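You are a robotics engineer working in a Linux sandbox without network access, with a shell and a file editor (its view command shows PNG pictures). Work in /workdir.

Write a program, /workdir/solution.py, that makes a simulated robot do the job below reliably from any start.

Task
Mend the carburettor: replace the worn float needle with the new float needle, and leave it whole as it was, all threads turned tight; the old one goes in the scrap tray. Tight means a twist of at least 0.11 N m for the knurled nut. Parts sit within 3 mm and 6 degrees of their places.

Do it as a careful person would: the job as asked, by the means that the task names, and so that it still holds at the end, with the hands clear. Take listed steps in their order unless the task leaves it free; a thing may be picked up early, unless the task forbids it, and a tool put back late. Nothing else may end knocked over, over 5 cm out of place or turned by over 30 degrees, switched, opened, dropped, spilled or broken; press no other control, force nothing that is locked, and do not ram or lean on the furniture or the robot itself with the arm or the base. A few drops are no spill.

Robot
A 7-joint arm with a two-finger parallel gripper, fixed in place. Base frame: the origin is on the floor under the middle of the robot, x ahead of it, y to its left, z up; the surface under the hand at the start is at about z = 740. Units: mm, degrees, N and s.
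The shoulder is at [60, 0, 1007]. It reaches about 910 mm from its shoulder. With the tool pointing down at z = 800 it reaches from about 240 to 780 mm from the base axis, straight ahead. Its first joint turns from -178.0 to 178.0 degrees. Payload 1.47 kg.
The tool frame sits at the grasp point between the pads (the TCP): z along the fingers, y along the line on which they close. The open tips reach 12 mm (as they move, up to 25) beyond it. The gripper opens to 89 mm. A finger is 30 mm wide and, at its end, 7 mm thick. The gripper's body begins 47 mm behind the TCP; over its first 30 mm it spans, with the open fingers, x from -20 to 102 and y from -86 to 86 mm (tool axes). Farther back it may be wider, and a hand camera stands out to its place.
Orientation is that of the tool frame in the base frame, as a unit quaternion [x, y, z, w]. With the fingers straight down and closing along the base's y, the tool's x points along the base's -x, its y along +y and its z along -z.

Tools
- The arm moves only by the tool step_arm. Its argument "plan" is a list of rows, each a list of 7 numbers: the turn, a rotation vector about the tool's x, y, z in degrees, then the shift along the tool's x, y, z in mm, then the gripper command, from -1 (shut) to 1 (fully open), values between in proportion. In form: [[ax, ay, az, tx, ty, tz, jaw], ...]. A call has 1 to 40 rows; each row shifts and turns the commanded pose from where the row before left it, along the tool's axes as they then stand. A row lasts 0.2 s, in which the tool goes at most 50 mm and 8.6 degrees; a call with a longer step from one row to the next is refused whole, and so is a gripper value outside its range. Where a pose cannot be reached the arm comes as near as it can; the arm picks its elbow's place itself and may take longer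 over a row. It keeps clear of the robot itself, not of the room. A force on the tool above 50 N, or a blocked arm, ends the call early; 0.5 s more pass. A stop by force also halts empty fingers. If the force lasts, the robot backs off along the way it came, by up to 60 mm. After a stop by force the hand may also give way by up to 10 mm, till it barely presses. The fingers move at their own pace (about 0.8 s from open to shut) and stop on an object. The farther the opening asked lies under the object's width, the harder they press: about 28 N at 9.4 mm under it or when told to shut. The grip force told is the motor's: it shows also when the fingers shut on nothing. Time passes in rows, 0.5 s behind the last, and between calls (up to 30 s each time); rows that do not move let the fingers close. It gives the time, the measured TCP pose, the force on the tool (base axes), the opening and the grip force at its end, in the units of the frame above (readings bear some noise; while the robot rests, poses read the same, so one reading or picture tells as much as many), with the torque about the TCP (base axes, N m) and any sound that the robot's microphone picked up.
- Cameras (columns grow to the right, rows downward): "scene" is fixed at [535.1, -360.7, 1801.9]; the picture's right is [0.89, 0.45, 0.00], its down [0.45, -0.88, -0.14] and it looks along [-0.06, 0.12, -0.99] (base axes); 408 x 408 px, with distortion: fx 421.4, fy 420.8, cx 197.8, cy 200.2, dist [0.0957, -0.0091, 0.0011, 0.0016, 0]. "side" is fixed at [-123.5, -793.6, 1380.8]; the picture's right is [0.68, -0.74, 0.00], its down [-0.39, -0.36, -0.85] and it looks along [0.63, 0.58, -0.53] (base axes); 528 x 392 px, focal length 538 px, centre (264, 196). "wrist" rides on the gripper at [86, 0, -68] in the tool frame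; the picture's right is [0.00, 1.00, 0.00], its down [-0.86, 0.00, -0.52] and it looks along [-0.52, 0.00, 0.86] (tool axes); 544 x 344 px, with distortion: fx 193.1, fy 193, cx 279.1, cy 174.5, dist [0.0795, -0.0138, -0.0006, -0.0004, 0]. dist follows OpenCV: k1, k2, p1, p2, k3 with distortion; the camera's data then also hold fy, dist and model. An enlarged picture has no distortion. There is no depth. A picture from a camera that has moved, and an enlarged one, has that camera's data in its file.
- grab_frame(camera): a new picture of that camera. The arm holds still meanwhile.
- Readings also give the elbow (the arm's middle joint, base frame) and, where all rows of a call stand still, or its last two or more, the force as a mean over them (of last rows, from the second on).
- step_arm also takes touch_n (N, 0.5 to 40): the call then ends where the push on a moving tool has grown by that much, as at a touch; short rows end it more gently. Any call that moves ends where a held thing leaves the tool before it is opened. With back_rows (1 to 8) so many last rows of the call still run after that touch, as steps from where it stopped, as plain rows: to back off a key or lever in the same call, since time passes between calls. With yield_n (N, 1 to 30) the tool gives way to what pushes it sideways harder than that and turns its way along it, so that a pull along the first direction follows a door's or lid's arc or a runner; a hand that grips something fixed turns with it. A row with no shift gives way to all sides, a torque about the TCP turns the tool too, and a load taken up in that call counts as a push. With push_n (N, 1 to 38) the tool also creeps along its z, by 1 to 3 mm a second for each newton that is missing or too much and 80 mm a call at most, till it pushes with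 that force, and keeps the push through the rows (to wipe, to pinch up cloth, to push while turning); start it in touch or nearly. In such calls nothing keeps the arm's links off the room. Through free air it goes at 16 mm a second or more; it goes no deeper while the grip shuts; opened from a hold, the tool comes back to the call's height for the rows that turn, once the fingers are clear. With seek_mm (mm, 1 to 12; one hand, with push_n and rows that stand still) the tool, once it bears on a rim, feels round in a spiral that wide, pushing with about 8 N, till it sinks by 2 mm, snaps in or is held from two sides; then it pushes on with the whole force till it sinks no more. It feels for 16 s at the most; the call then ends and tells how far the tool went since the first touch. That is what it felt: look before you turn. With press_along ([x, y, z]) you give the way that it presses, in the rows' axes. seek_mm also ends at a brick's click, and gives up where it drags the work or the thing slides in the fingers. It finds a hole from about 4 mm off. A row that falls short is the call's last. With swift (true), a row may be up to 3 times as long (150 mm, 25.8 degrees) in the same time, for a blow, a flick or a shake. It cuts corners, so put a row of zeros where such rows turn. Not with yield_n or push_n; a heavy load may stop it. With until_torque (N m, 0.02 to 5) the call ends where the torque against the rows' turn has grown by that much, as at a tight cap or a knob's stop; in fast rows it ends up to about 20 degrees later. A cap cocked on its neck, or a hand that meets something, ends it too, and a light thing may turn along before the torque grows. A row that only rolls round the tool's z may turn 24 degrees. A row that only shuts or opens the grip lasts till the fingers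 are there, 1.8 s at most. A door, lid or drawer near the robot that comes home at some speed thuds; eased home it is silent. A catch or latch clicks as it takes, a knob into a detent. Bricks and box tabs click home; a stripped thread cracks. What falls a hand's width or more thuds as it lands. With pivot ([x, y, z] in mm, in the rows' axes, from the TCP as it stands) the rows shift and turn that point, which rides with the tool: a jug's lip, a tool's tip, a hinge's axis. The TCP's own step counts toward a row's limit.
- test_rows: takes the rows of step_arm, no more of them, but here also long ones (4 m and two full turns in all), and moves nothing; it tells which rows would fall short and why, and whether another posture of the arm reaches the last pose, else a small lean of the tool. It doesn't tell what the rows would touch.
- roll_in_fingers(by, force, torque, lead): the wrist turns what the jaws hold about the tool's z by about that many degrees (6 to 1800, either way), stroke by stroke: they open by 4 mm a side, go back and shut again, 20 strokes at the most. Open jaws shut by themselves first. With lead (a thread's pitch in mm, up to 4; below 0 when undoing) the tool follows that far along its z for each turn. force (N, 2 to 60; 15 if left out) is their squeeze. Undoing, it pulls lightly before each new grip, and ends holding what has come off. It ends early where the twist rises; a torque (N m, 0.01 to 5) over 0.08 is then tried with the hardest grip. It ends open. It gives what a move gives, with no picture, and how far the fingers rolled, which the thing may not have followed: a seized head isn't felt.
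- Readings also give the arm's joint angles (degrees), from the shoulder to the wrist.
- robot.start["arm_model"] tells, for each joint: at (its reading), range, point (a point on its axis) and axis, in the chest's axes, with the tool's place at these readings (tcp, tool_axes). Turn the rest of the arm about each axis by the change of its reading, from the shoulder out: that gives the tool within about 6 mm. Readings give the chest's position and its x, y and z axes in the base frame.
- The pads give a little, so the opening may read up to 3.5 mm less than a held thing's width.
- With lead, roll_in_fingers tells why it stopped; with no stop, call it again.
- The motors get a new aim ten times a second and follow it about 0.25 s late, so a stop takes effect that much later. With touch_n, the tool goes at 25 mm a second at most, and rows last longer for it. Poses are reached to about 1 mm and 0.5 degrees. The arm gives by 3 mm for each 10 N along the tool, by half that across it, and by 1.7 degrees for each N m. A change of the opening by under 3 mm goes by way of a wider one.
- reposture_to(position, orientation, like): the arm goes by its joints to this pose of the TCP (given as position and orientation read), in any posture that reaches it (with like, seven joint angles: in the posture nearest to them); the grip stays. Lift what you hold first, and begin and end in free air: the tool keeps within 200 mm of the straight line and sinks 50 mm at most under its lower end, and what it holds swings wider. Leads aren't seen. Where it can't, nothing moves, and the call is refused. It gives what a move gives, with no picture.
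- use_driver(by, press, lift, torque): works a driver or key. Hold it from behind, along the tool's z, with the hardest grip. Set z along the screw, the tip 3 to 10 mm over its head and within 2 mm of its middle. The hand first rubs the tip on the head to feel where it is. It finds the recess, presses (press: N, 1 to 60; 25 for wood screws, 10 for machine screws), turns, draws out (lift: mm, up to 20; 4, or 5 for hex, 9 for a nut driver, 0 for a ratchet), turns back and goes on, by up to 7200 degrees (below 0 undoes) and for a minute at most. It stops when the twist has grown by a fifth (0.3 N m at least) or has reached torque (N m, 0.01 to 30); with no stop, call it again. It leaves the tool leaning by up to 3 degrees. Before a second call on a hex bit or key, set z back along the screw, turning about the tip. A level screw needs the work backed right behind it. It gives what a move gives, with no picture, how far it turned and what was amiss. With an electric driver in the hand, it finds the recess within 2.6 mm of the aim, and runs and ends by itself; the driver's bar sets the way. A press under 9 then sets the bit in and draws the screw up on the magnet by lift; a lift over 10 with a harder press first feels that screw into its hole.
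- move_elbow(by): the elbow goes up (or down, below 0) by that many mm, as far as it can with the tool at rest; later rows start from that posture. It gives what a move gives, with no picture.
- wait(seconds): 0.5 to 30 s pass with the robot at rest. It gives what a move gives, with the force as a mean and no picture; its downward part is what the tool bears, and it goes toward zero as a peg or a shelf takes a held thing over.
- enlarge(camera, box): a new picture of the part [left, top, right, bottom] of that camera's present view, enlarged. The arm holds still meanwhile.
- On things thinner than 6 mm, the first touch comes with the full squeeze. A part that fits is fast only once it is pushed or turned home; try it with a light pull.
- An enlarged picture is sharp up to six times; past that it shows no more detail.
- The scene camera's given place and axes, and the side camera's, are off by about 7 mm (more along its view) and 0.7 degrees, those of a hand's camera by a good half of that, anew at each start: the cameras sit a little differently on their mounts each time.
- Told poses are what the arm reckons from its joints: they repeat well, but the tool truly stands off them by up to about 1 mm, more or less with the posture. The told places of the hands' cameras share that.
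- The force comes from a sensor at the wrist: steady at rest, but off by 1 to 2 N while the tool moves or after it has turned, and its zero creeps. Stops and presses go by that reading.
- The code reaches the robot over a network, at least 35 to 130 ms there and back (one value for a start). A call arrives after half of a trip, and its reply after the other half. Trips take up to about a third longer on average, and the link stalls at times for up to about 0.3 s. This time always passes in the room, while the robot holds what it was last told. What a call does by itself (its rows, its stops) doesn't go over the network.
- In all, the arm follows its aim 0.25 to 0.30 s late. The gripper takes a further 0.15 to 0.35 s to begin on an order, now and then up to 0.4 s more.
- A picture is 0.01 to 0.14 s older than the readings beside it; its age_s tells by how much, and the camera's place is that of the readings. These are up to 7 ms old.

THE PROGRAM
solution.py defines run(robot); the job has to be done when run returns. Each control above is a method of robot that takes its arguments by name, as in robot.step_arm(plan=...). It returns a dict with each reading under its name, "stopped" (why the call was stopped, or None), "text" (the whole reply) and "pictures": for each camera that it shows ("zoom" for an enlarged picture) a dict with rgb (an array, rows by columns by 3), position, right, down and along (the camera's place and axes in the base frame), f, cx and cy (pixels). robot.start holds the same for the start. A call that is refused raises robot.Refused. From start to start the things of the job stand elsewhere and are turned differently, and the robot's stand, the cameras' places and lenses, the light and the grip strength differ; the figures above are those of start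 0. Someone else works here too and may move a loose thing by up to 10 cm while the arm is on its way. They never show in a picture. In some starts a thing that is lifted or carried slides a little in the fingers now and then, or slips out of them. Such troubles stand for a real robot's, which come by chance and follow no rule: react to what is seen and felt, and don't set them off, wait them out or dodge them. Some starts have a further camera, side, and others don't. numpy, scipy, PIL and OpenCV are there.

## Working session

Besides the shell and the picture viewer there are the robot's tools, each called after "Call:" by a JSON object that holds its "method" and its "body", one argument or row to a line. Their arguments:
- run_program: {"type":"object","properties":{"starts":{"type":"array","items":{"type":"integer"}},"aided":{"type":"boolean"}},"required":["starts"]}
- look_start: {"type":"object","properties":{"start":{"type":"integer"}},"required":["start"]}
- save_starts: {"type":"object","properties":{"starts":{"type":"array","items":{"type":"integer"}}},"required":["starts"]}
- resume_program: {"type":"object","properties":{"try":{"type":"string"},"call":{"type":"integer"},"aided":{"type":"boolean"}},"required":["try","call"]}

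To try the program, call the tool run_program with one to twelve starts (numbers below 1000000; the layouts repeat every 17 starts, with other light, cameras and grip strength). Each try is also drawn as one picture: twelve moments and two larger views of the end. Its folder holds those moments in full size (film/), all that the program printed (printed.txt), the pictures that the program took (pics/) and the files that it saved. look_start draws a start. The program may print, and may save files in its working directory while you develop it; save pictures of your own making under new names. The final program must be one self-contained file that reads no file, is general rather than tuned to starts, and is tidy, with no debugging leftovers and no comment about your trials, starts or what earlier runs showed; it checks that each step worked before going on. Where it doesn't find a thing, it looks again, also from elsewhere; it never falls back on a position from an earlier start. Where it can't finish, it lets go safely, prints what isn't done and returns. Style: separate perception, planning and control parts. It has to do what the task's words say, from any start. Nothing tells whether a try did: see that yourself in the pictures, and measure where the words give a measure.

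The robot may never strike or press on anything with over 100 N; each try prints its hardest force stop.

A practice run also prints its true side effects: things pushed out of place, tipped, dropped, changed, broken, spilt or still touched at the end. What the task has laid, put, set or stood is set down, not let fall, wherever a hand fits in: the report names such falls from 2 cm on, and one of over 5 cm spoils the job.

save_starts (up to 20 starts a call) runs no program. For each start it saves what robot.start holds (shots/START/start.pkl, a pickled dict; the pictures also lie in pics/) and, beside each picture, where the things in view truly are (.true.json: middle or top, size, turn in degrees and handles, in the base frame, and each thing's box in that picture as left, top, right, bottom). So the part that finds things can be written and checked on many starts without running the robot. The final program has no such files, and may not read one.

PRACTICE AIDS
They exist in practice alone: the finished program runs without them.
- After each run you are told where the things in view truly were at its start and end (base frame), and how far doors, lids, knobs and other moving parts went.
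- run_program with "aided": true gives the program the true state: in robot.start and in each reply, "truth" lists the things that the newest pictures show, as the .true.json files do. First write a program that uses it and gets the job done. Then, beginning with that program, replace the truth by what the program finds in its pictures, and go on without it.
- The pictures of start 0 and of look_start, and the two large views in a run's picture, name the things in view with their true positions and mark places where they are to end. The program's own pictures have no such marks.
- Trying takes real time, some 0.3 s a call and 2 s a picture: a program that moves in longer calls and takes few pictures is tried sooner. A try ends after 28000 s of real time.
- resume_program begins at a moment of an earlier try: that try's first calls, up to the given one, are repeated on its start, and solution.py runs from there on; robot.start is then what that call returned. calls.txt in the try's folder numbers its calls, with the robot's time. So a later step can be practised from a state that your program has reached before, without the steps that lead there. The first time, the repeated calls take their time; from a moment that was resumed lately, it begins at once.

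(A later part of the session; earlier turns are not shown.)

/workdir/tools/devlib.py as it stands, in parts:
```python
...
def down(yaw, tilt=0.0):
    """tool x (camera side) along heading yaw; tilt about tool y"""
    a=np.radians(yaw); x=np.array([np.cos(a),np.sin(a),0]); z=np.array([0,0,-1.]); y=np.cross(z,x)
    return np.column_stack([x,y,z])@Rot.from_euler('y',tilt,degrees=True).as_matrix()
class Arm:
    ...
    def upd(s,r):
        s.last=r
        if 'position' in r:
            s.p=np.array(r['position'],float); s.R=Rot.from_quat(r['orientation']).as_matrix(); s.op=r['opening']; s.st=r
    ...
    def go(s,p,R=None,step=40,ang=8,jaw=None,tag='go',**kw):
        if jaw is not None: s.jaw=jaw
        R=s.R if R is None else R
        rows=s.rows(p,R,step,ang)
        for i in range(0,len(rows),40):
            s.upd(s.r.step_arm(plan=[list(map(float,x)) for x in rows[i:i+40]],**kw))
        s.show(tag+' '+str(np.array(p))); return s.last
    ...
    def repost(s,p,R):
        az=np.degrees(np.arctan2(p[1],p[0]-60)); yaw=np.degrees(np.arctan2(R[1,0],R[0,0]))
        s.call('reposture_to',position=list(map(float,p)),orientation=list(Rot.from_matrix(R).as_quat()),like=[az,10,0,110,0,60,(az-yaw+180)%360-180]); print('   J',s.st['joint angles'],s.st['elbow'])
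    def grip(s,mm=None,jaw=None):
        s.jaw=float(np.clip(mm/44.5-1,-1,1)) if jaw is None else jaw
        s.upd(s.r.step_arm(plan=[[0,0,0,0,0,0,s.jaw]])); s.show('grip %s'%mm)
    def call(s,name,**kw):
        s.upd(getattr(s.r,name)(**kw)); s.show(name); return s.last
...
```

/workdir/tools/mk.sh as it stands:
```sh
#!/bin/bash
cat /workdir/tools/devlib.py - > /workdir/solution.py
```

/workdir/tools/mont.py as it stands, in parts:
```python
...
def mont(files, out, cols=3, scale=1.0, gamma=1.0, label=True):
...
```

```bash
cd /workdir; R=$(ls -d runs/* | tail -1); grep -v "stopped in row" $R/printed.txt | head -30 | cut -c1-150; cat > tools/plane.py <<'EOF'
import numpy as np, cv2, pickle
def proj(d,P):
    A=np.column_stack([d['right'],d['down'],d['along']]); q=(np.asarray(P,float)-d['position'])@A
    x=q[...,:2]/q[...,2:]; k=d.get('dist')
    if k is not None:
        r2=(x**2).sum(-1,keepdims=True); X,Y=x[...,:1],x[...,1:]
        x=x*(1+k[0]*r2+k[1]*r2**2)+np.concatenate([2*k[2]*X*Y+k[3]*(r2+2*X*X),k[2]*(r2+2*Y*Y)+2*k[3]*X*Y],-1)
    return x*[d['f'],d.get('fy',d['f'])]+[d['cx'],d['cy']]
def rect(d,O,ex,ey,xr,yr,s,grid=None,gamma=0.7):
    xs=np.arange(xr[0],xr[1],1/s); ys=np.arange(yr[0],yr[1],1/s); X,Y=np.meshgrid(xs,ys)
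    uv=(proj(d,O+X[...,None]*ex+Y[...,None]*ey)-0.5).astype(np.float32)
    im=cv2.remap(d['rgb'][...,::-1].copy(),uv[...,0],uv[...,1],cv2.INTER_CUBIC); im=(255*(im/255.)**gamma).astype(np.uint8)
    if grid:
        ov=im.copy()
        for x in range(int(np.ceil(xr[0]/grid))*grid,int(xr[1]),grid): cv2.line(ov,(int((x-xr[0])*s),0),(int((x-xr[0])*s),9999),(0,0,255) if x else (255,0,0),1)
        for y in range(int(np.ceil(yr[0]/grid))*grid,int(yr[1]),grid): cv2.line(ov,(0,int((y-yr[0])*s)),(9999,int((y-yr[0])*s)),(0,0,255) if y else (255,0,0),1)
        im=cv2.addWeighted(im,.7,ov,.3,0)
        for x in range(int(np.ceil(xr[0]/grid/2))*grid*2,int(xr[1]),grid*2): cv2.putText(im,str(x),(int((x-xr[0])*s)+1,10),0,.35,(0,255,255))
        for y in range(int(np.ceil(yr[0]/grid/2))*grid*2,int(yr[1]),grid*2): cv2.putText(im,str(y),(0,int((y-yr[0])*s)-1),0,.35,(0,255,255))
    return im
EOF
python3 - $R <<'EOF'
import sys,glob,pickle,numpy as np; sys.path.insert(0,'tools')
from plane import *; from mont import mont
fs=sorted(glob.glob(sys.argv[1]+'/d*_z.pkl')); ims=[]
for i in (0,2,4,1,3,5):
    d=pickle.load(open(fs[i],'rb')); R=d['tR']; ex=R[:,0] if i<2 else R[:,1]
    ims.append(rect(d,d['tp'],ex,R[:,2],(-150,150),(-300,40),1.6,20) if i%2==0 else rect(d,d['tp'],ex,R[:,2],(-60,60),(-70,40),4,10))
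mont(ims,'v/a.png',3)
EOF
```

```text
go [ 455 -135  874] t 338.0 p [ 454.8 -134.2  874. ] yaw -59.75 z [ -0.07  -0.36 -57.3 ] F [0.3, 0.2, -0.1] T [-0.05, 0.05, -0.01] op 33.6 0.2 
wait t 339.6 p [ 454.8 -134.1  874. ] yaw -59.90 z [ -0.02  -0.26 -57.3 ] F [0.2, 0.2, -0.2] T [-0.05, 0.03, -0.02] op 32.9 0.0 
grip 0 t 341.0 p [ 454.6 -134.2  874. ] yaw -59.90 z [ -0.02  -0.26 -57.3 ] F [-0.3, -0.1, 0.0] T [-0.04, 0.07, -0.02] op 5.5 27.9 
wait t 342.6 p [ 454.6 -134.2  874. ] yaw -59.90 z [ -0.02  -0.26 -57.3 ] F [-0.6, -0.2, -0.3] T [-0.06, 0.05, -0.01] op 5.5 27.7 
   TRUE new float needle [455.0, -150.0, 822.0] [7.0, 7.0, 20.0] -127.0 0 [812.0, 832.0] {}
   TRUE twin float [455.0, -136.0, 824.0] [51.0, 45.0, 24.0] -90.0 0 [812.0, 836.0] {}
   TRUE float chamber [391.0, -144.0, 769.0] [70.0, 58.0, 35.0] -90.0 90 [740.0, 798.0] {}
   TRUE knurled nut [340.0, -60.0, 747.0] [22.0, 22.0, 14.0] 88.0 0 [740.0, 754.0] {}
   TRUE worn float needle [555.0, -156.0, 754.0] [7.0, 7.0, 20.0] -91.0 0 [744.0, 764.0] {}
turn t 344.1 p [ 454.7 -134.3  874. ] yaw -61.85 z [ -0.08  -0.35 -57.3 ] F [0.3, -0.4, -0.3] T [-0.01, 0.01, 0.08] op 5.5 28.0 
turn t 345.7 p [ 454.7 -134.3  874. ] yaw -63.76 z [ -0.08  -0.35 -57.3 ] F [0.4, 0.4, -0.2] T [-0.06, 0.02, 0.09] op 5.5 27.8 
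turn t 347.2 p [ 454.8 -134.3  874. ] yaw -65.66 z [ -0.09  -0.35 -57.3 ] F [0.6, 0.0, -0.2] T [-0.03, 0.04, 0.08] op 5.5 27.5 
turn t 348.7 p [ 454.8 -134.4  873.9] yaw -67.57 z [ -0.1   -0.35 -57.3 ] F [0.3, 0.2, -0.2] T [-0.08, 0.02, 0.06] op 5.5 28.0 
turn t 350.2 p [ 454.8 -134.4  873.9] yaw -69.64 z [ -0.1   -0.35 -57.3 ] F [0.1, 0.0, -0.1] T [-0.03, 0.03, 0.07] op 5.5 27.9 
turn t 351.8 p [ 454.9 -134.4  874. ] yaw -71.77 z [ -0.13  -0.19 -57.3 ] F [0.3, 0.1, -0.4] T [-0.03, 0.04, 0.06] op 5.5 28.0 
turn t 353.3 p [ 454.9 -134.5  874. ] yaw -73.74 z [ -0.05  -0.25 -57.3 ] F [0.2, 0.0, -0.5] T [-0.03, 0.0, 0.1] op 5.5 28.3 
turn t 354.8 p [ 454.9 -134.4  873.9] yaw -75.62 z [ -0.05  -0.25 -57.3 ] F [-0.1, 0.2, -0.4] T [-0.03, -0.01, 0.11] op 5.5 28.1 
turn t 356.3 p [ 454.9 -134.5  874. ] yaw -77.66 z [ -0.05  -0.25 -57.3 ] F [0.3, 0.1, -0.4] T [-0.03, 0.02, 0.14] op 5.5 28.1 
turn t 357.9 p [ 454.9 -134.5  874. ] yaw -79.70 z [ -0.06  -0.25 -57.3 ] F [0.4, 0.0, -0.4] T [-0.05, 0.04, 0.13] op 5.5 28.3 
turn t 359.4 p [ 454.9 -134.6  874. ] yaw -81.49 z [ -0.06  -0.25 -57.3 ] F [0.1, -0.2, -0.4] T [-0.01, 0.01, 0.13] op 5.5 27.5 
turn t 360.9 p [ 454.9 -134.5  874. ] yaw -83.68 z [ -0.07  -0.25 -57.3 ] F [0.2, 0.3, -0.5] T [-0.03, 0.02, 0.11] op 5.5 28.1 
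turn t 362.5 p [ 454.9 -134.6  874. ] yaw -85.54 z [ -0.07  -0.25 -57.3 ] F [0.4, 0.1, -0.4] T [-0.03, 0.03, 0.13] op 5.5 27.8 
turn t 364.0 p [ 455.  -134.6  874. ] yaw -87.73 z [ -0.08  -0.24 -57.3 ] F [0.0, 0.0, -0.3] T [-0.07, 0.02, 0.07] op 5.5 28.1 
grip 34 t 365.5 p [ 455.  -134.6  874. ] yaw -87.73 z [ -0.08  -0.24 -57.3 ] F [0.1, 0.3, -0.5] T [-0.03, 0.02, 0.0] op 33.6 0.1 
go [ 455 -135  960] t 366.9 p [ 454.9 -134.8  960.3] yaw -60.10 z [  0.2   -0.11 -57.3 ] F [0.4, 0.6, -0.4] T [-0.1, 0.04, -0.02] op 33.6 0.1 
go [ 330. -330. 1000.] t 369.0 p [ 329.5 -329.8 1000.3] yaw -44.41 z [ -0.06   0.15 -57.3 ] F [0.5, 0.1, 0.1] T [-0.04, 0.07, -0.02] op 0.0 22.6 
go [ 330. -330. 1000.] t 372.2 p [ 329.9 -329.5  999.9] yaw 45.80 z [  0.    0.  -57.3] F [0.3, 0.4, -0.3] T [-0.08, 0.04, -0.02] op 0.0 22.5 
go [ 330. -330. 1000.] t 376.9 p [ 330.5 -329.2  999.6] yaw -175.76 z [  0.12  -0.22 -57.3 ] F [0.1, 0.2, -0.4] T [0.04, 0.01, 0.07] op 22.1 0.0 
     ['out of reach, approached as far as the arm can: row 19 (row 19: joint 7 at its end (1 is at the shoulder); short by 0.0 mm and 8.0 degrees)']Traceback (most recent call last):
  File "<stdin>", line 5, in <module>
IndexError: list index out of range
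```

View /workdir/v/a.png

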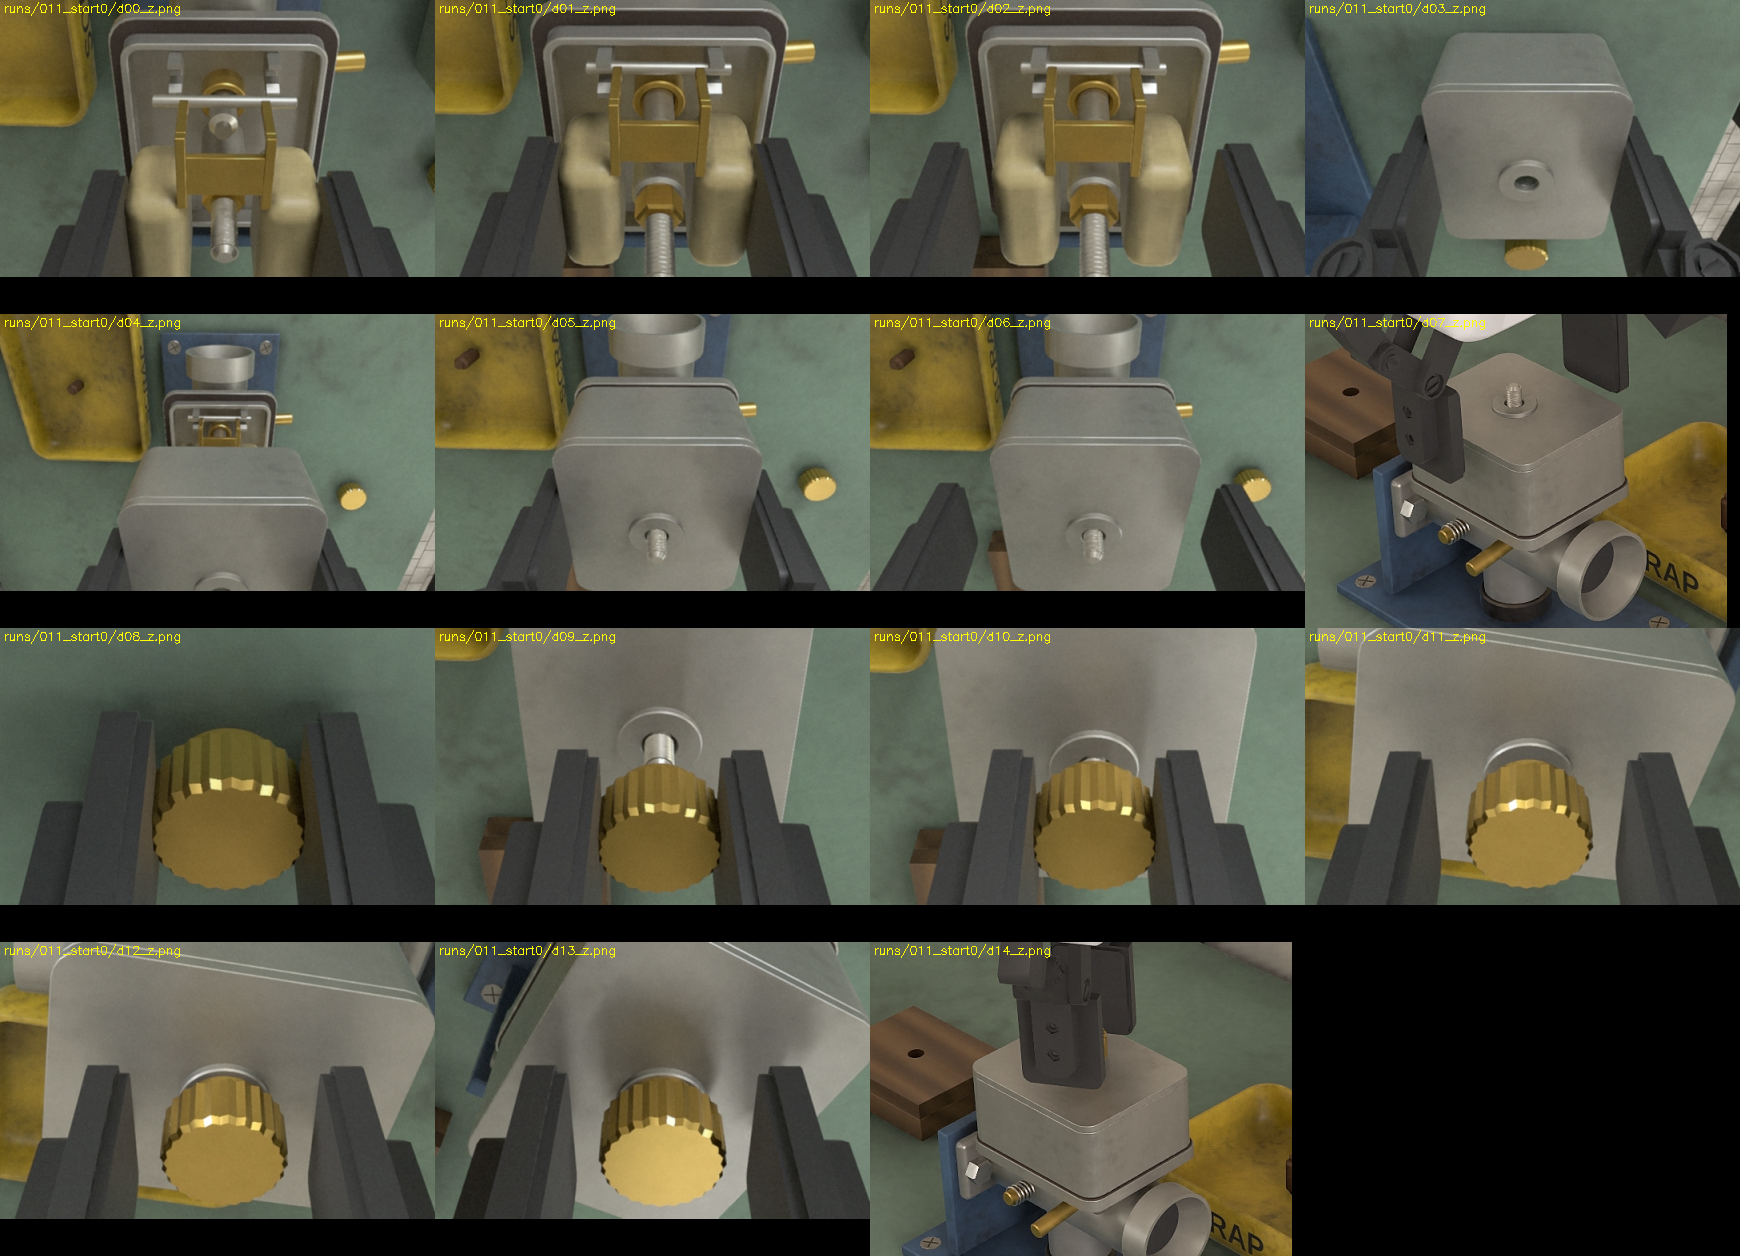

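```bash
cd /workdir; R=runs/012_start0; ls $R/film; sed -n 140,178p $R/calls.txt | tr '\n' ';'; echo; sed -n 140,178p runs/011_start0/calls.txt | tr '\n' ';'; python3 - $R <<'EOF'
import sys,glob,pickle,numpy as np; sys.path.insert(0,'tools')
from plane import *; from mont import mont
fs=sorted(glob.glob(sys.argv[1]+'/d*_z.pkl')); ims=[]
for i in (0,2,1,3):
    d=pickle.load(open(fs[i],'rb')); R=d['tR']; ex=R[:,0] if i<2 else R[:,1]
    ims.append(rect(d,d['tp'],ex,R[:,2],(-150,150),(-300,40),1.6,20) if i%2==0 else rect(d,d['tp'],ex,R[:,2],(-60,60),(-70,40),4,10))
mont(ims,'v/a.png',4)
EOF
```

```text
00_278s.png
01_294s.png
02_294s.png
03_312s.png
04_312s.png
05_329s.png
06_329s.png
07_347s.png
08_347s.png
09_366s.png
10_366s.png
11_377s.png
140 294.4 s step_arm;141 294.5 s enlarge;142 295.7 s step_arm;143 295.8 s enlarge;144 297.1 s step_arm;145 298.9 s step_arm;146 300.7 s step_arm;147 302.2 s step_arm;148 302.3 s enlarge;149 304.3 s step_arm;150 305.1 s step_arm;151 305.1 s enlarge;152 306.2 s step_arm;153 312.1 s step_arm;154 312.1 s enlarge;155 313.6 s step_arm;156 313.7 s enlarge;157 313.8 s grab_frame;158 313.9 s enlarge;159 314.9 s step_arm;160 316.4 s step_arm;161 319.5 s step_arm;162 320.7 s step_arm;163 320.8 s enlarge;164 322.3 s step_arm;165 323.7 s step_arm;166 324.6 s step_arm;167 324.6 s enlarge;168 329.1 s step_arm;169 329.2 s enlarge;170 331.6 s roll_in_fingers;171 331.7 s enlarge;172 333.9 s roll_in_fingers;173 334.0 s enlarge;174 336.1 s roll_in_fingers;175 336.2 s enlarge;176 336.3 s enlarge;177 338.0 s step_arm;178 339.6 s wait;
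140 294.4 s step_arm;141 294.5 s enlarge;142 295.7 s step_arm;143 295.8 s enlarge;144 297.1 s step_arm;145 298.9 s step_arm;146 300.7 s step_arm;147 302.2 s step_arm;148 302.3 s enlarge;149 303.7 s step_arm;150 305.8 s step_arm;151 305.8 s enlarge;152 307.0 s step_arm;153 312.6 s step_arm;154 312.7 s enlarge;155 314.7 s step_arm;156 314.8 s enlarge;157 314.9 s grab_frame;158 315.0 s enlarge;159 316.1 s step_arm;160 317.6 s step_arm;161 319.9 s step_arm;162 321.1 s step_arm;163 321.2 s enlarge;164 322.7 s step_arm;165 324.3 s step_arm;166 325.1 s step_arm;167 325.2 s enlarge;168 327.4 s step_arm;169 327.5 s enlarge;170 387.4 s roll_in_fingers;171 387.4 s enlarge;172 447.9 s roll_in_fingers;173 448.0 s enlarge;174 482.8 s roll_in_fingers;175 482.9 s enlarge;176 483.0 s enlarge;
```

View /workdir/runs/012_start0/film.png

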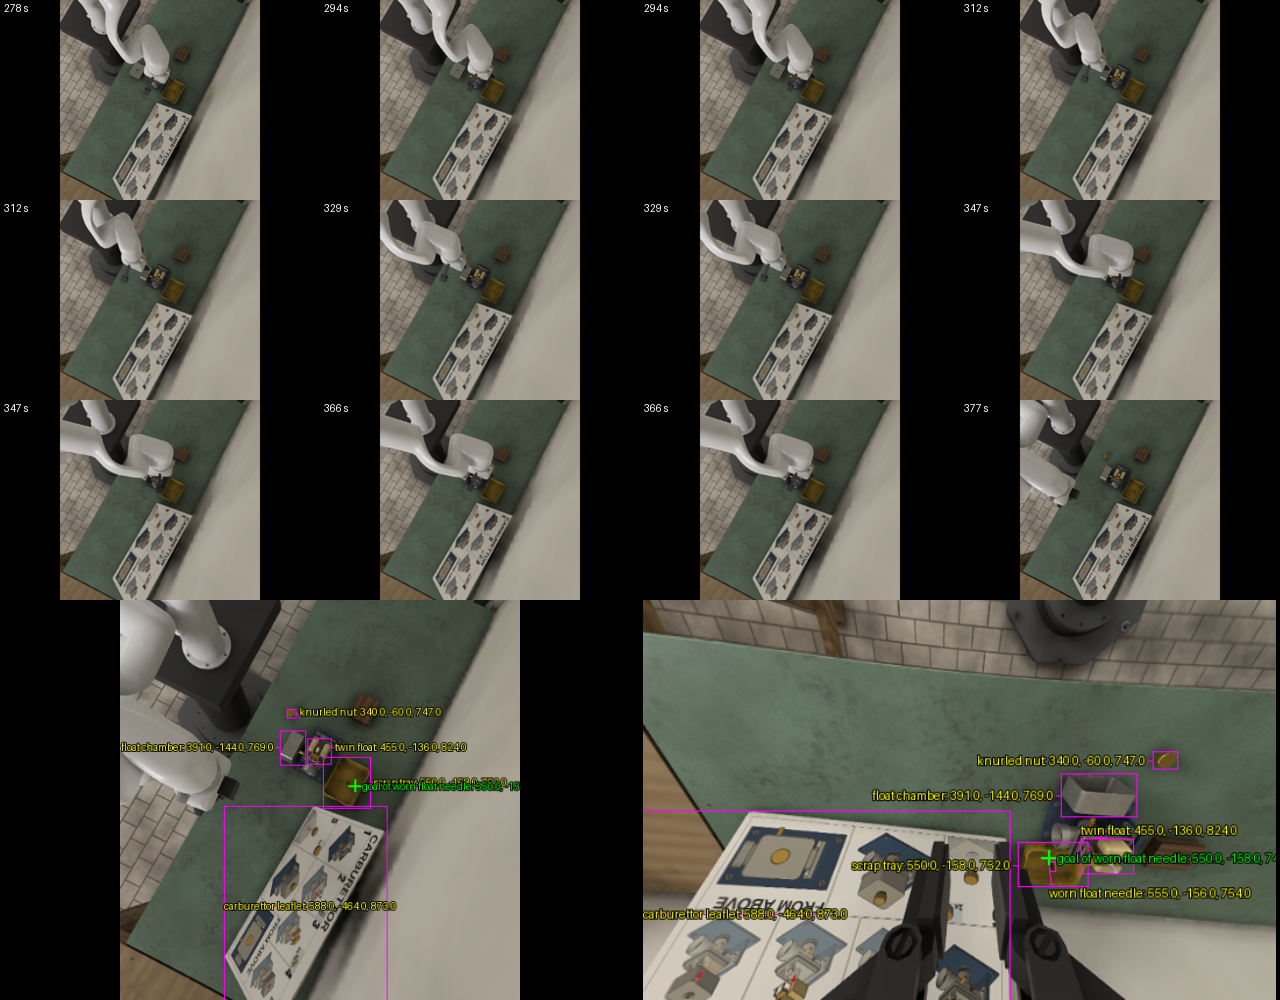

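View /workdir/v/a.png

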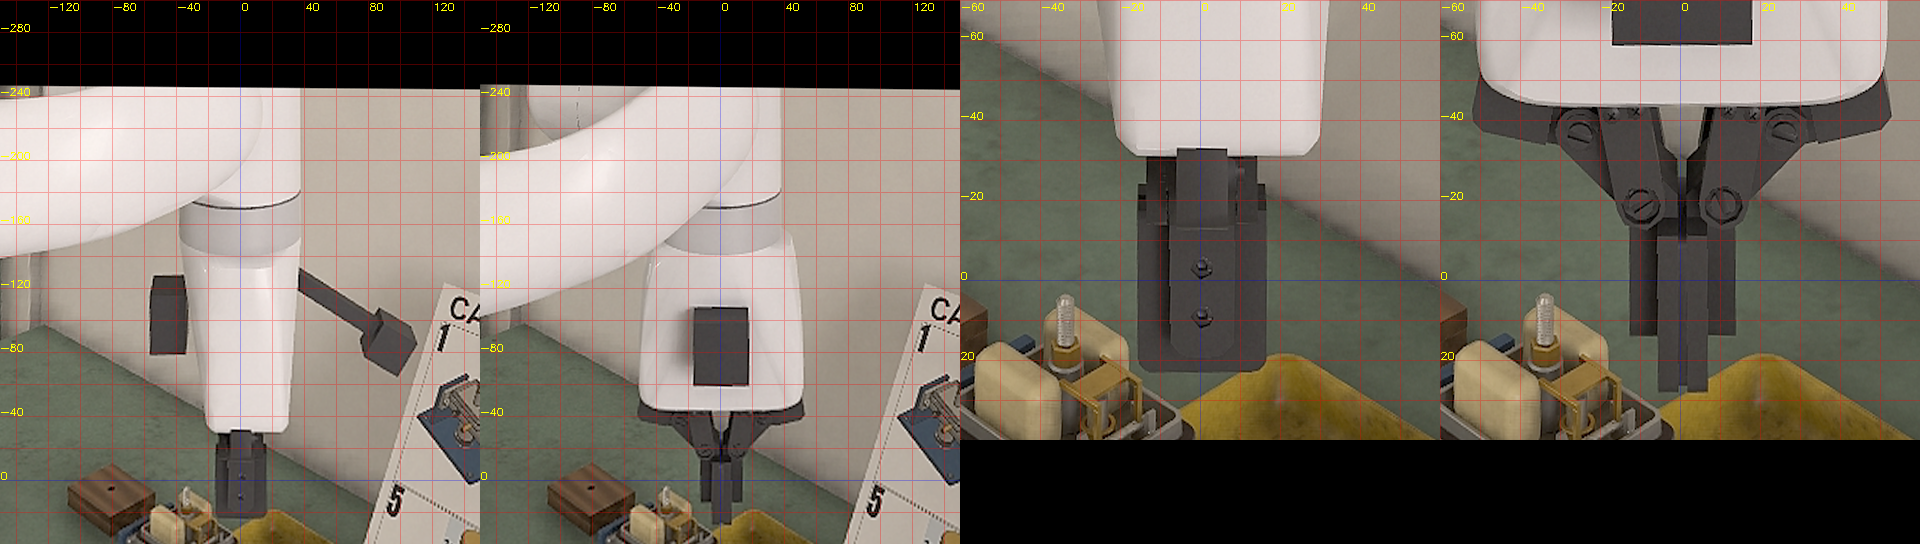

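```bash
cd /workdir
tools/mk.sh <<'EOF'
def run(robot):
    a=Arm(robot,jaw=33/44.5-1)
    a.repost([430,-100,1000],down(0))
    a.go([455,-135,900],down(30))
    a.go([455,-135,873],down(30),step=10)
    a.call('wait',seconds=1)
    a.grip(0); a.call('wait',seconds=1); print(a.last['text'])
    def T(n=4): return np.mean([robot.wait(seconds=0.5)['wrist_torque'] for i in range(n)],0)
    for i in range(22):
        a.upd(robot.step_arm(plan=[[0,0,3,0,0,0,-1.]]+[[0,0,0,0,0,0,-1.]]*3)); t=a.last['wrist_torque']; x=[l for l in a.last['text'].split('\n')[11:] if 'mean force' not in l]
        tr=[q['yaw'] for q in robot.grab_frame(camera='wrist')['truth'] if q['name']=='knurled nut'] if i%3==0 else ''
        print(i,'%.1f'%np.degrees(np.arctan2(a.R[1,0],a.R[0,0])),t,T(),a.last['wrist_force'],a.op,tr,x)
    a.grip(34); print(T())
EOF
```

```text
(no output)
```

Call:
{"method": "run_program", "body": {
  "starts": [0],
  "aided": true
}}

```text
start 0: the program ran to its end; ended at 148 s after 129 calls; force stops 0; side effects: none; picture: runs/013_start0/film.png
truly, at the start (base frame, mm): new float needle middle [550.0, 105.0, 750.0], turned -127.0 degrees; float chamber middle [455.0, -135.0, 829.0], turned -90.0 degrees; knurled nut middle [455.0, -135.0, 854.0], turned -90.0 degrees; carb scrap top [550.0, -158.0, 744.0], turned -91.0 degrees; scrap tray middle [550.0, -158.0, 752.0], turned -91.0 degrees; needle block middle [505.0, 35.0, 750.0], turned -90.0 degrees; carburettor leaflet middle [585.0, -465.0, 873.0], turned -93.0 degrees
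truly, at the end (base frame, mm): new float needle middle [550.0, 105.0, 750.0], turned -127.0 degrees; float chamber middle [455.0, -135.0, 829.0], turned -90.0 degrees; knurled nut middle [455.0, -135.0, 854.0], turned -110.0 degrees; carb scrap top [550.0, -158.0, 744.0], turned -91.0 degrees; scrap tray middle [550.0, -158.0, 752.0], turned -91.0 degrees; needle block middle [505.0, 35.0, 750.0], turned -90.0 degrees; carburettor leaflet middle [585.0, -465.0, 873.0], turned -93.0 degrees
0.4, 0.4] 22.1 [-108.0] ['chest position: [-0.0, 0.0, 1007.1]', 'chest axes: [[1.0, 0.0, 0.0], [0.0, 1.0, 0.0], [0.0, 0.0, 1.0]]']
10 -3.0 [-0.07, 0.0, 0.0] [-0.12  0.   -0.07] [0.1, 0.0, 0.1] 21.6  ['chest position: [-0.0, 0.0, 1007.1]', 'chest axes: [[1.0, 0.0, 0.0], [0.0, 1.0, 0.0], [0.0, 0.0, 1.0]]']
11 -5.8 [0.01, -0.02, -0.01] [-0.03 -0.02 -0.06] [-0.4, 0.1, 0.5] 21.6  ['chest position: [-0.0, 0.0, 1007.1]', 'chest axes: [[1.0, 0.0, 0.0], [0.0, 1.0, 0.0], [0.0, 0.0, 1.0]]']
12 -8.7 [-0.14, 0.06, 0.01] [-0.06 -0.02 -0.06] [0.2, 0.0, 0.2] 21.6 [-109.0] ['chest position: [-0.0, 0.0, 1007.1]', 'chest axes: [[1.0, 0.0, 0.0], [0.0, 1.0, 0.0], [0.0, 0.0, 1.0]]']
13 -11.6 [-0.06, -0.05, 0.03] [-0.12 -0.   -0.07] [0.0, 0.3, 0.5] 21.6  ['chest position: [-0.0, 0.0, 1007.1]', 'chest axes: [[1.0, 0.0, 0.0], [0.0, 1.0, 0.0], [0.0, 0.0, 1.0]]']
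14 -14.8 [-0.06, 0.01, 0.02] [-0.07  0.02  0.01] [-0.2, 0.5, 0.3] 21.6  ['chest position: [-0.0, 0.0, 1007.1]', 'chest axes: [[1.0, 0.0, 0.0], [0.0, 1.0, 0.0], [0.0, 0.0, 1.0]]']
15 -17.7 [-0.11, -0.05, -0.06] [-0.08 -0.03 -0.05] [1.0, -0.7, 0.4] 22.1 [-110.0] ['chest position: [0.1, 0.0, 1007.1]', 'chest axes: [[1.0, 0.0, -0.0001], [0.0, 1.0, 0.0], [0.0001, 0.0, 1.0]]']
16 -21.0 [-0.2, -0.02, -0.02] [-0.14  0.04 -0.02] [-0.5, 0.4, 0.4] 22.1  ['chest position: [0.1, 0.0, 1007.1]', 'chest axes: [[1.0, 0.0, -0.0001], [0.0, 1.0, 0.0], [0.0001, 0.0, 1.0]]']
17 -24.0 [-0.04, -0.01, -0.01] [-0.1  -0.   -0.11] [0.3, 0.0, 0.3] 22.1  ['chest position: [0.1, 0.0, 1007.1]', 'chest axes: [[1.0, 0.0, -0.0001], [0.0, 1.0, 0.0], [0.0001, 0.0, 1.0]]']
18 -27.1 [0.01, -0.01, -0.1] [-0.11 -0.03 -0.1 ] [0.2, 0.0, 0.3] 21.6 [-110.0] ['chest position: [0.1, 0.0, 1007.1]', 'chest axes: [[1.0, 0.0, -0.0001], [0.0, 1.0, 0.0], [0.0001, 0.0, 1.0]]']
19 -29.9 [-0.09, -0.08, -0.02] [-0.07 -0.02 -0.09] [0.0, 0.1, 0.3] 21.6  ['chest position: [0.1, 0.0, 1007.1]', 'chest axes: [[1.0, 0.0, -0.0001], [0.0, 1.0, 0.0], [0.0001, 0.0, 1.0]]']
20 -33.1 [-0.05, -0.11, 0.0] [-0.06 -0.09 -0.05] [-0.4, 0.2, 0.4] 21.6  ['chest position: [0.1, 0.0, 1007.1]', 'chest axes: [[1.0, 0.0, -0.0001], [0.0, 1.0, 0.0], [0.0001, 0.0, 1.0]]']
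21 -35.6 [-0.07, 0.03, 0.03] [-0.08  0.01  0.  ] [-0.9, 2.8, 0.2] 21.6 [-110.0] ['chest position: [0.1, 0.0, 1007.1]', 'chest axes: [[1.0, 0.0, -0.0001], [0.0, 1.0, 0.0], [0.0001, 0.0, 1.0]]']
grip 34 t 143.3 p [ 454.7 -135.1  873. ] yaw -36.11 z [  0.   -0.  -57.3] F [0.0, 0.3, 0.4] T [-0.13, -0.01, -0.08] op 33.6 0.0 
[-0.12 -0.02 -0.08]
```

```bash
cd /workdir; sed "s/\['chest.*//" runs/013_start0/printed.txt | head -30 | cut -c1-130 | grep -v -e chest -e elbow -e joint
```

```text
reposture_to t 4.2 p [429.9 -99.7 999.9] yaw 0.00 z [  0.    -0.23 -57.3 ] F [0.3, -0.3, 0.4] T [-0.04, 0.04, -0.09] op 88.8 0.1 
   J [-17.0, -17.8, 1.9, 129.7, 0.4, 68.1, -15.4] [21.9, 12.9, 1302.0]
go [ 455 -135  900] t 6.2 p [ 455.2 -134.9  899.9] yaw 30.02 z [  0.05   0.25 -57.3 ] F [0.2, 0.0, 0.3] T [-0.08, 0.03, -0.08] op 
go [ 455 -135  873] t 7.4 p [ 454.2 -135.   872.7] yaw 30.02 z [ -0.06   0.22 -57.3 ] F [0.2, 0.1, 0.7] T [-0.11, 0.03, -0.08] op 
wait t 9.0 p [ 454.3 -135.   873. ] yaw 30.02 z [  0.05   0.25 -57.3 ] F [0.3, 0.2, 0.6] T [-0.11, 0.04, -0.08] op 32.9 0.0 
grip 0 t 10.4 p [ 454.6 -135.4  873.1] yaw 29.91 z [  0.19   0.17 -57.3 ] F [1.4, -1.8, 0.4] T [-0.08, 0.07, -0.13] op 21.6 28.0 
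wait t 12.0 p [ 454.6 -135.5  873.1] yaw 30.02 z [  0.19   0.17 -57.3 ] F [1.4, -2.0, 0.4] T [-0.12, 0.01, -0.08] op 21.6 27.5 
time_s: 12.0
position: [454.6, -135.5, 873.1]
orientation: [0.966, 0.259, 0.002, -0.001]
wrist_force: [1.4, -2.0, 0.4]
mean force: [1.34, -2.0, 0.47]
wrist_torque: [-0.12, 0.01, -0.08]
opening: 21.6
gripper_force: 27.5
0 27.1 [-0.19, 0.08, -0.04] [-0.22  0.07 -0.06] [-1.9, -1.7, 1.7] 21.6 [-93.0] 
1 24.1 [-0.01, 0.01, -0.01] [-0.02  0.03 -0.07] [0.1, -0.5, 0.2] 21.6  
2 21.2 [-0.11, 0.05, 0.0] [-0.11  0.03 -0.07] [0.7, -0.2, 0.4] 21.6  
3 18.2 [-0.12, 0.04, 0.02] [-0.08  0.   -0.05] [0.1, 0.2, 0.4] 21.6 [-102.0] 
4 15.2 [-0.09, 0.08, -0.01] [-0.04 -0.02 -0.07] [0.3, -0.5, 0.5] 21.6  
5 12.3 [-0.17, 0.02, 0.09] [-0.07  0.   -0.06] [0.3, 0.4, 0.3] 21.6  
6 9.2 [0.02, -0.02, -0.03] [-0.1  -0.04  0.  ] [-0.2, -0.4, 0.4] 22.1 [-108.0] 
7 6.2 [-0.11, 0.0, 0.05] [-0.09  0.01 -0.01] [-0.1, 0.0, 0.3] 22.1  
8 3.3 [-0.11, -0.01, 0.06] [-0.03 -0.   -0.07] [0.0, -0.1, 0.3] 22.1  
9 -0.0 [-0.07, -0.02, 0.02] [-0.07 -0.02 -0.07] [-0.2, -0.4, 0.4] 22.1 [-108.0] 
10 -3.0 [-0.07, 0.0, 0.0] [-0.12  0.   -0.07] [0.1, 0.0, 0.1] 21.6  
```

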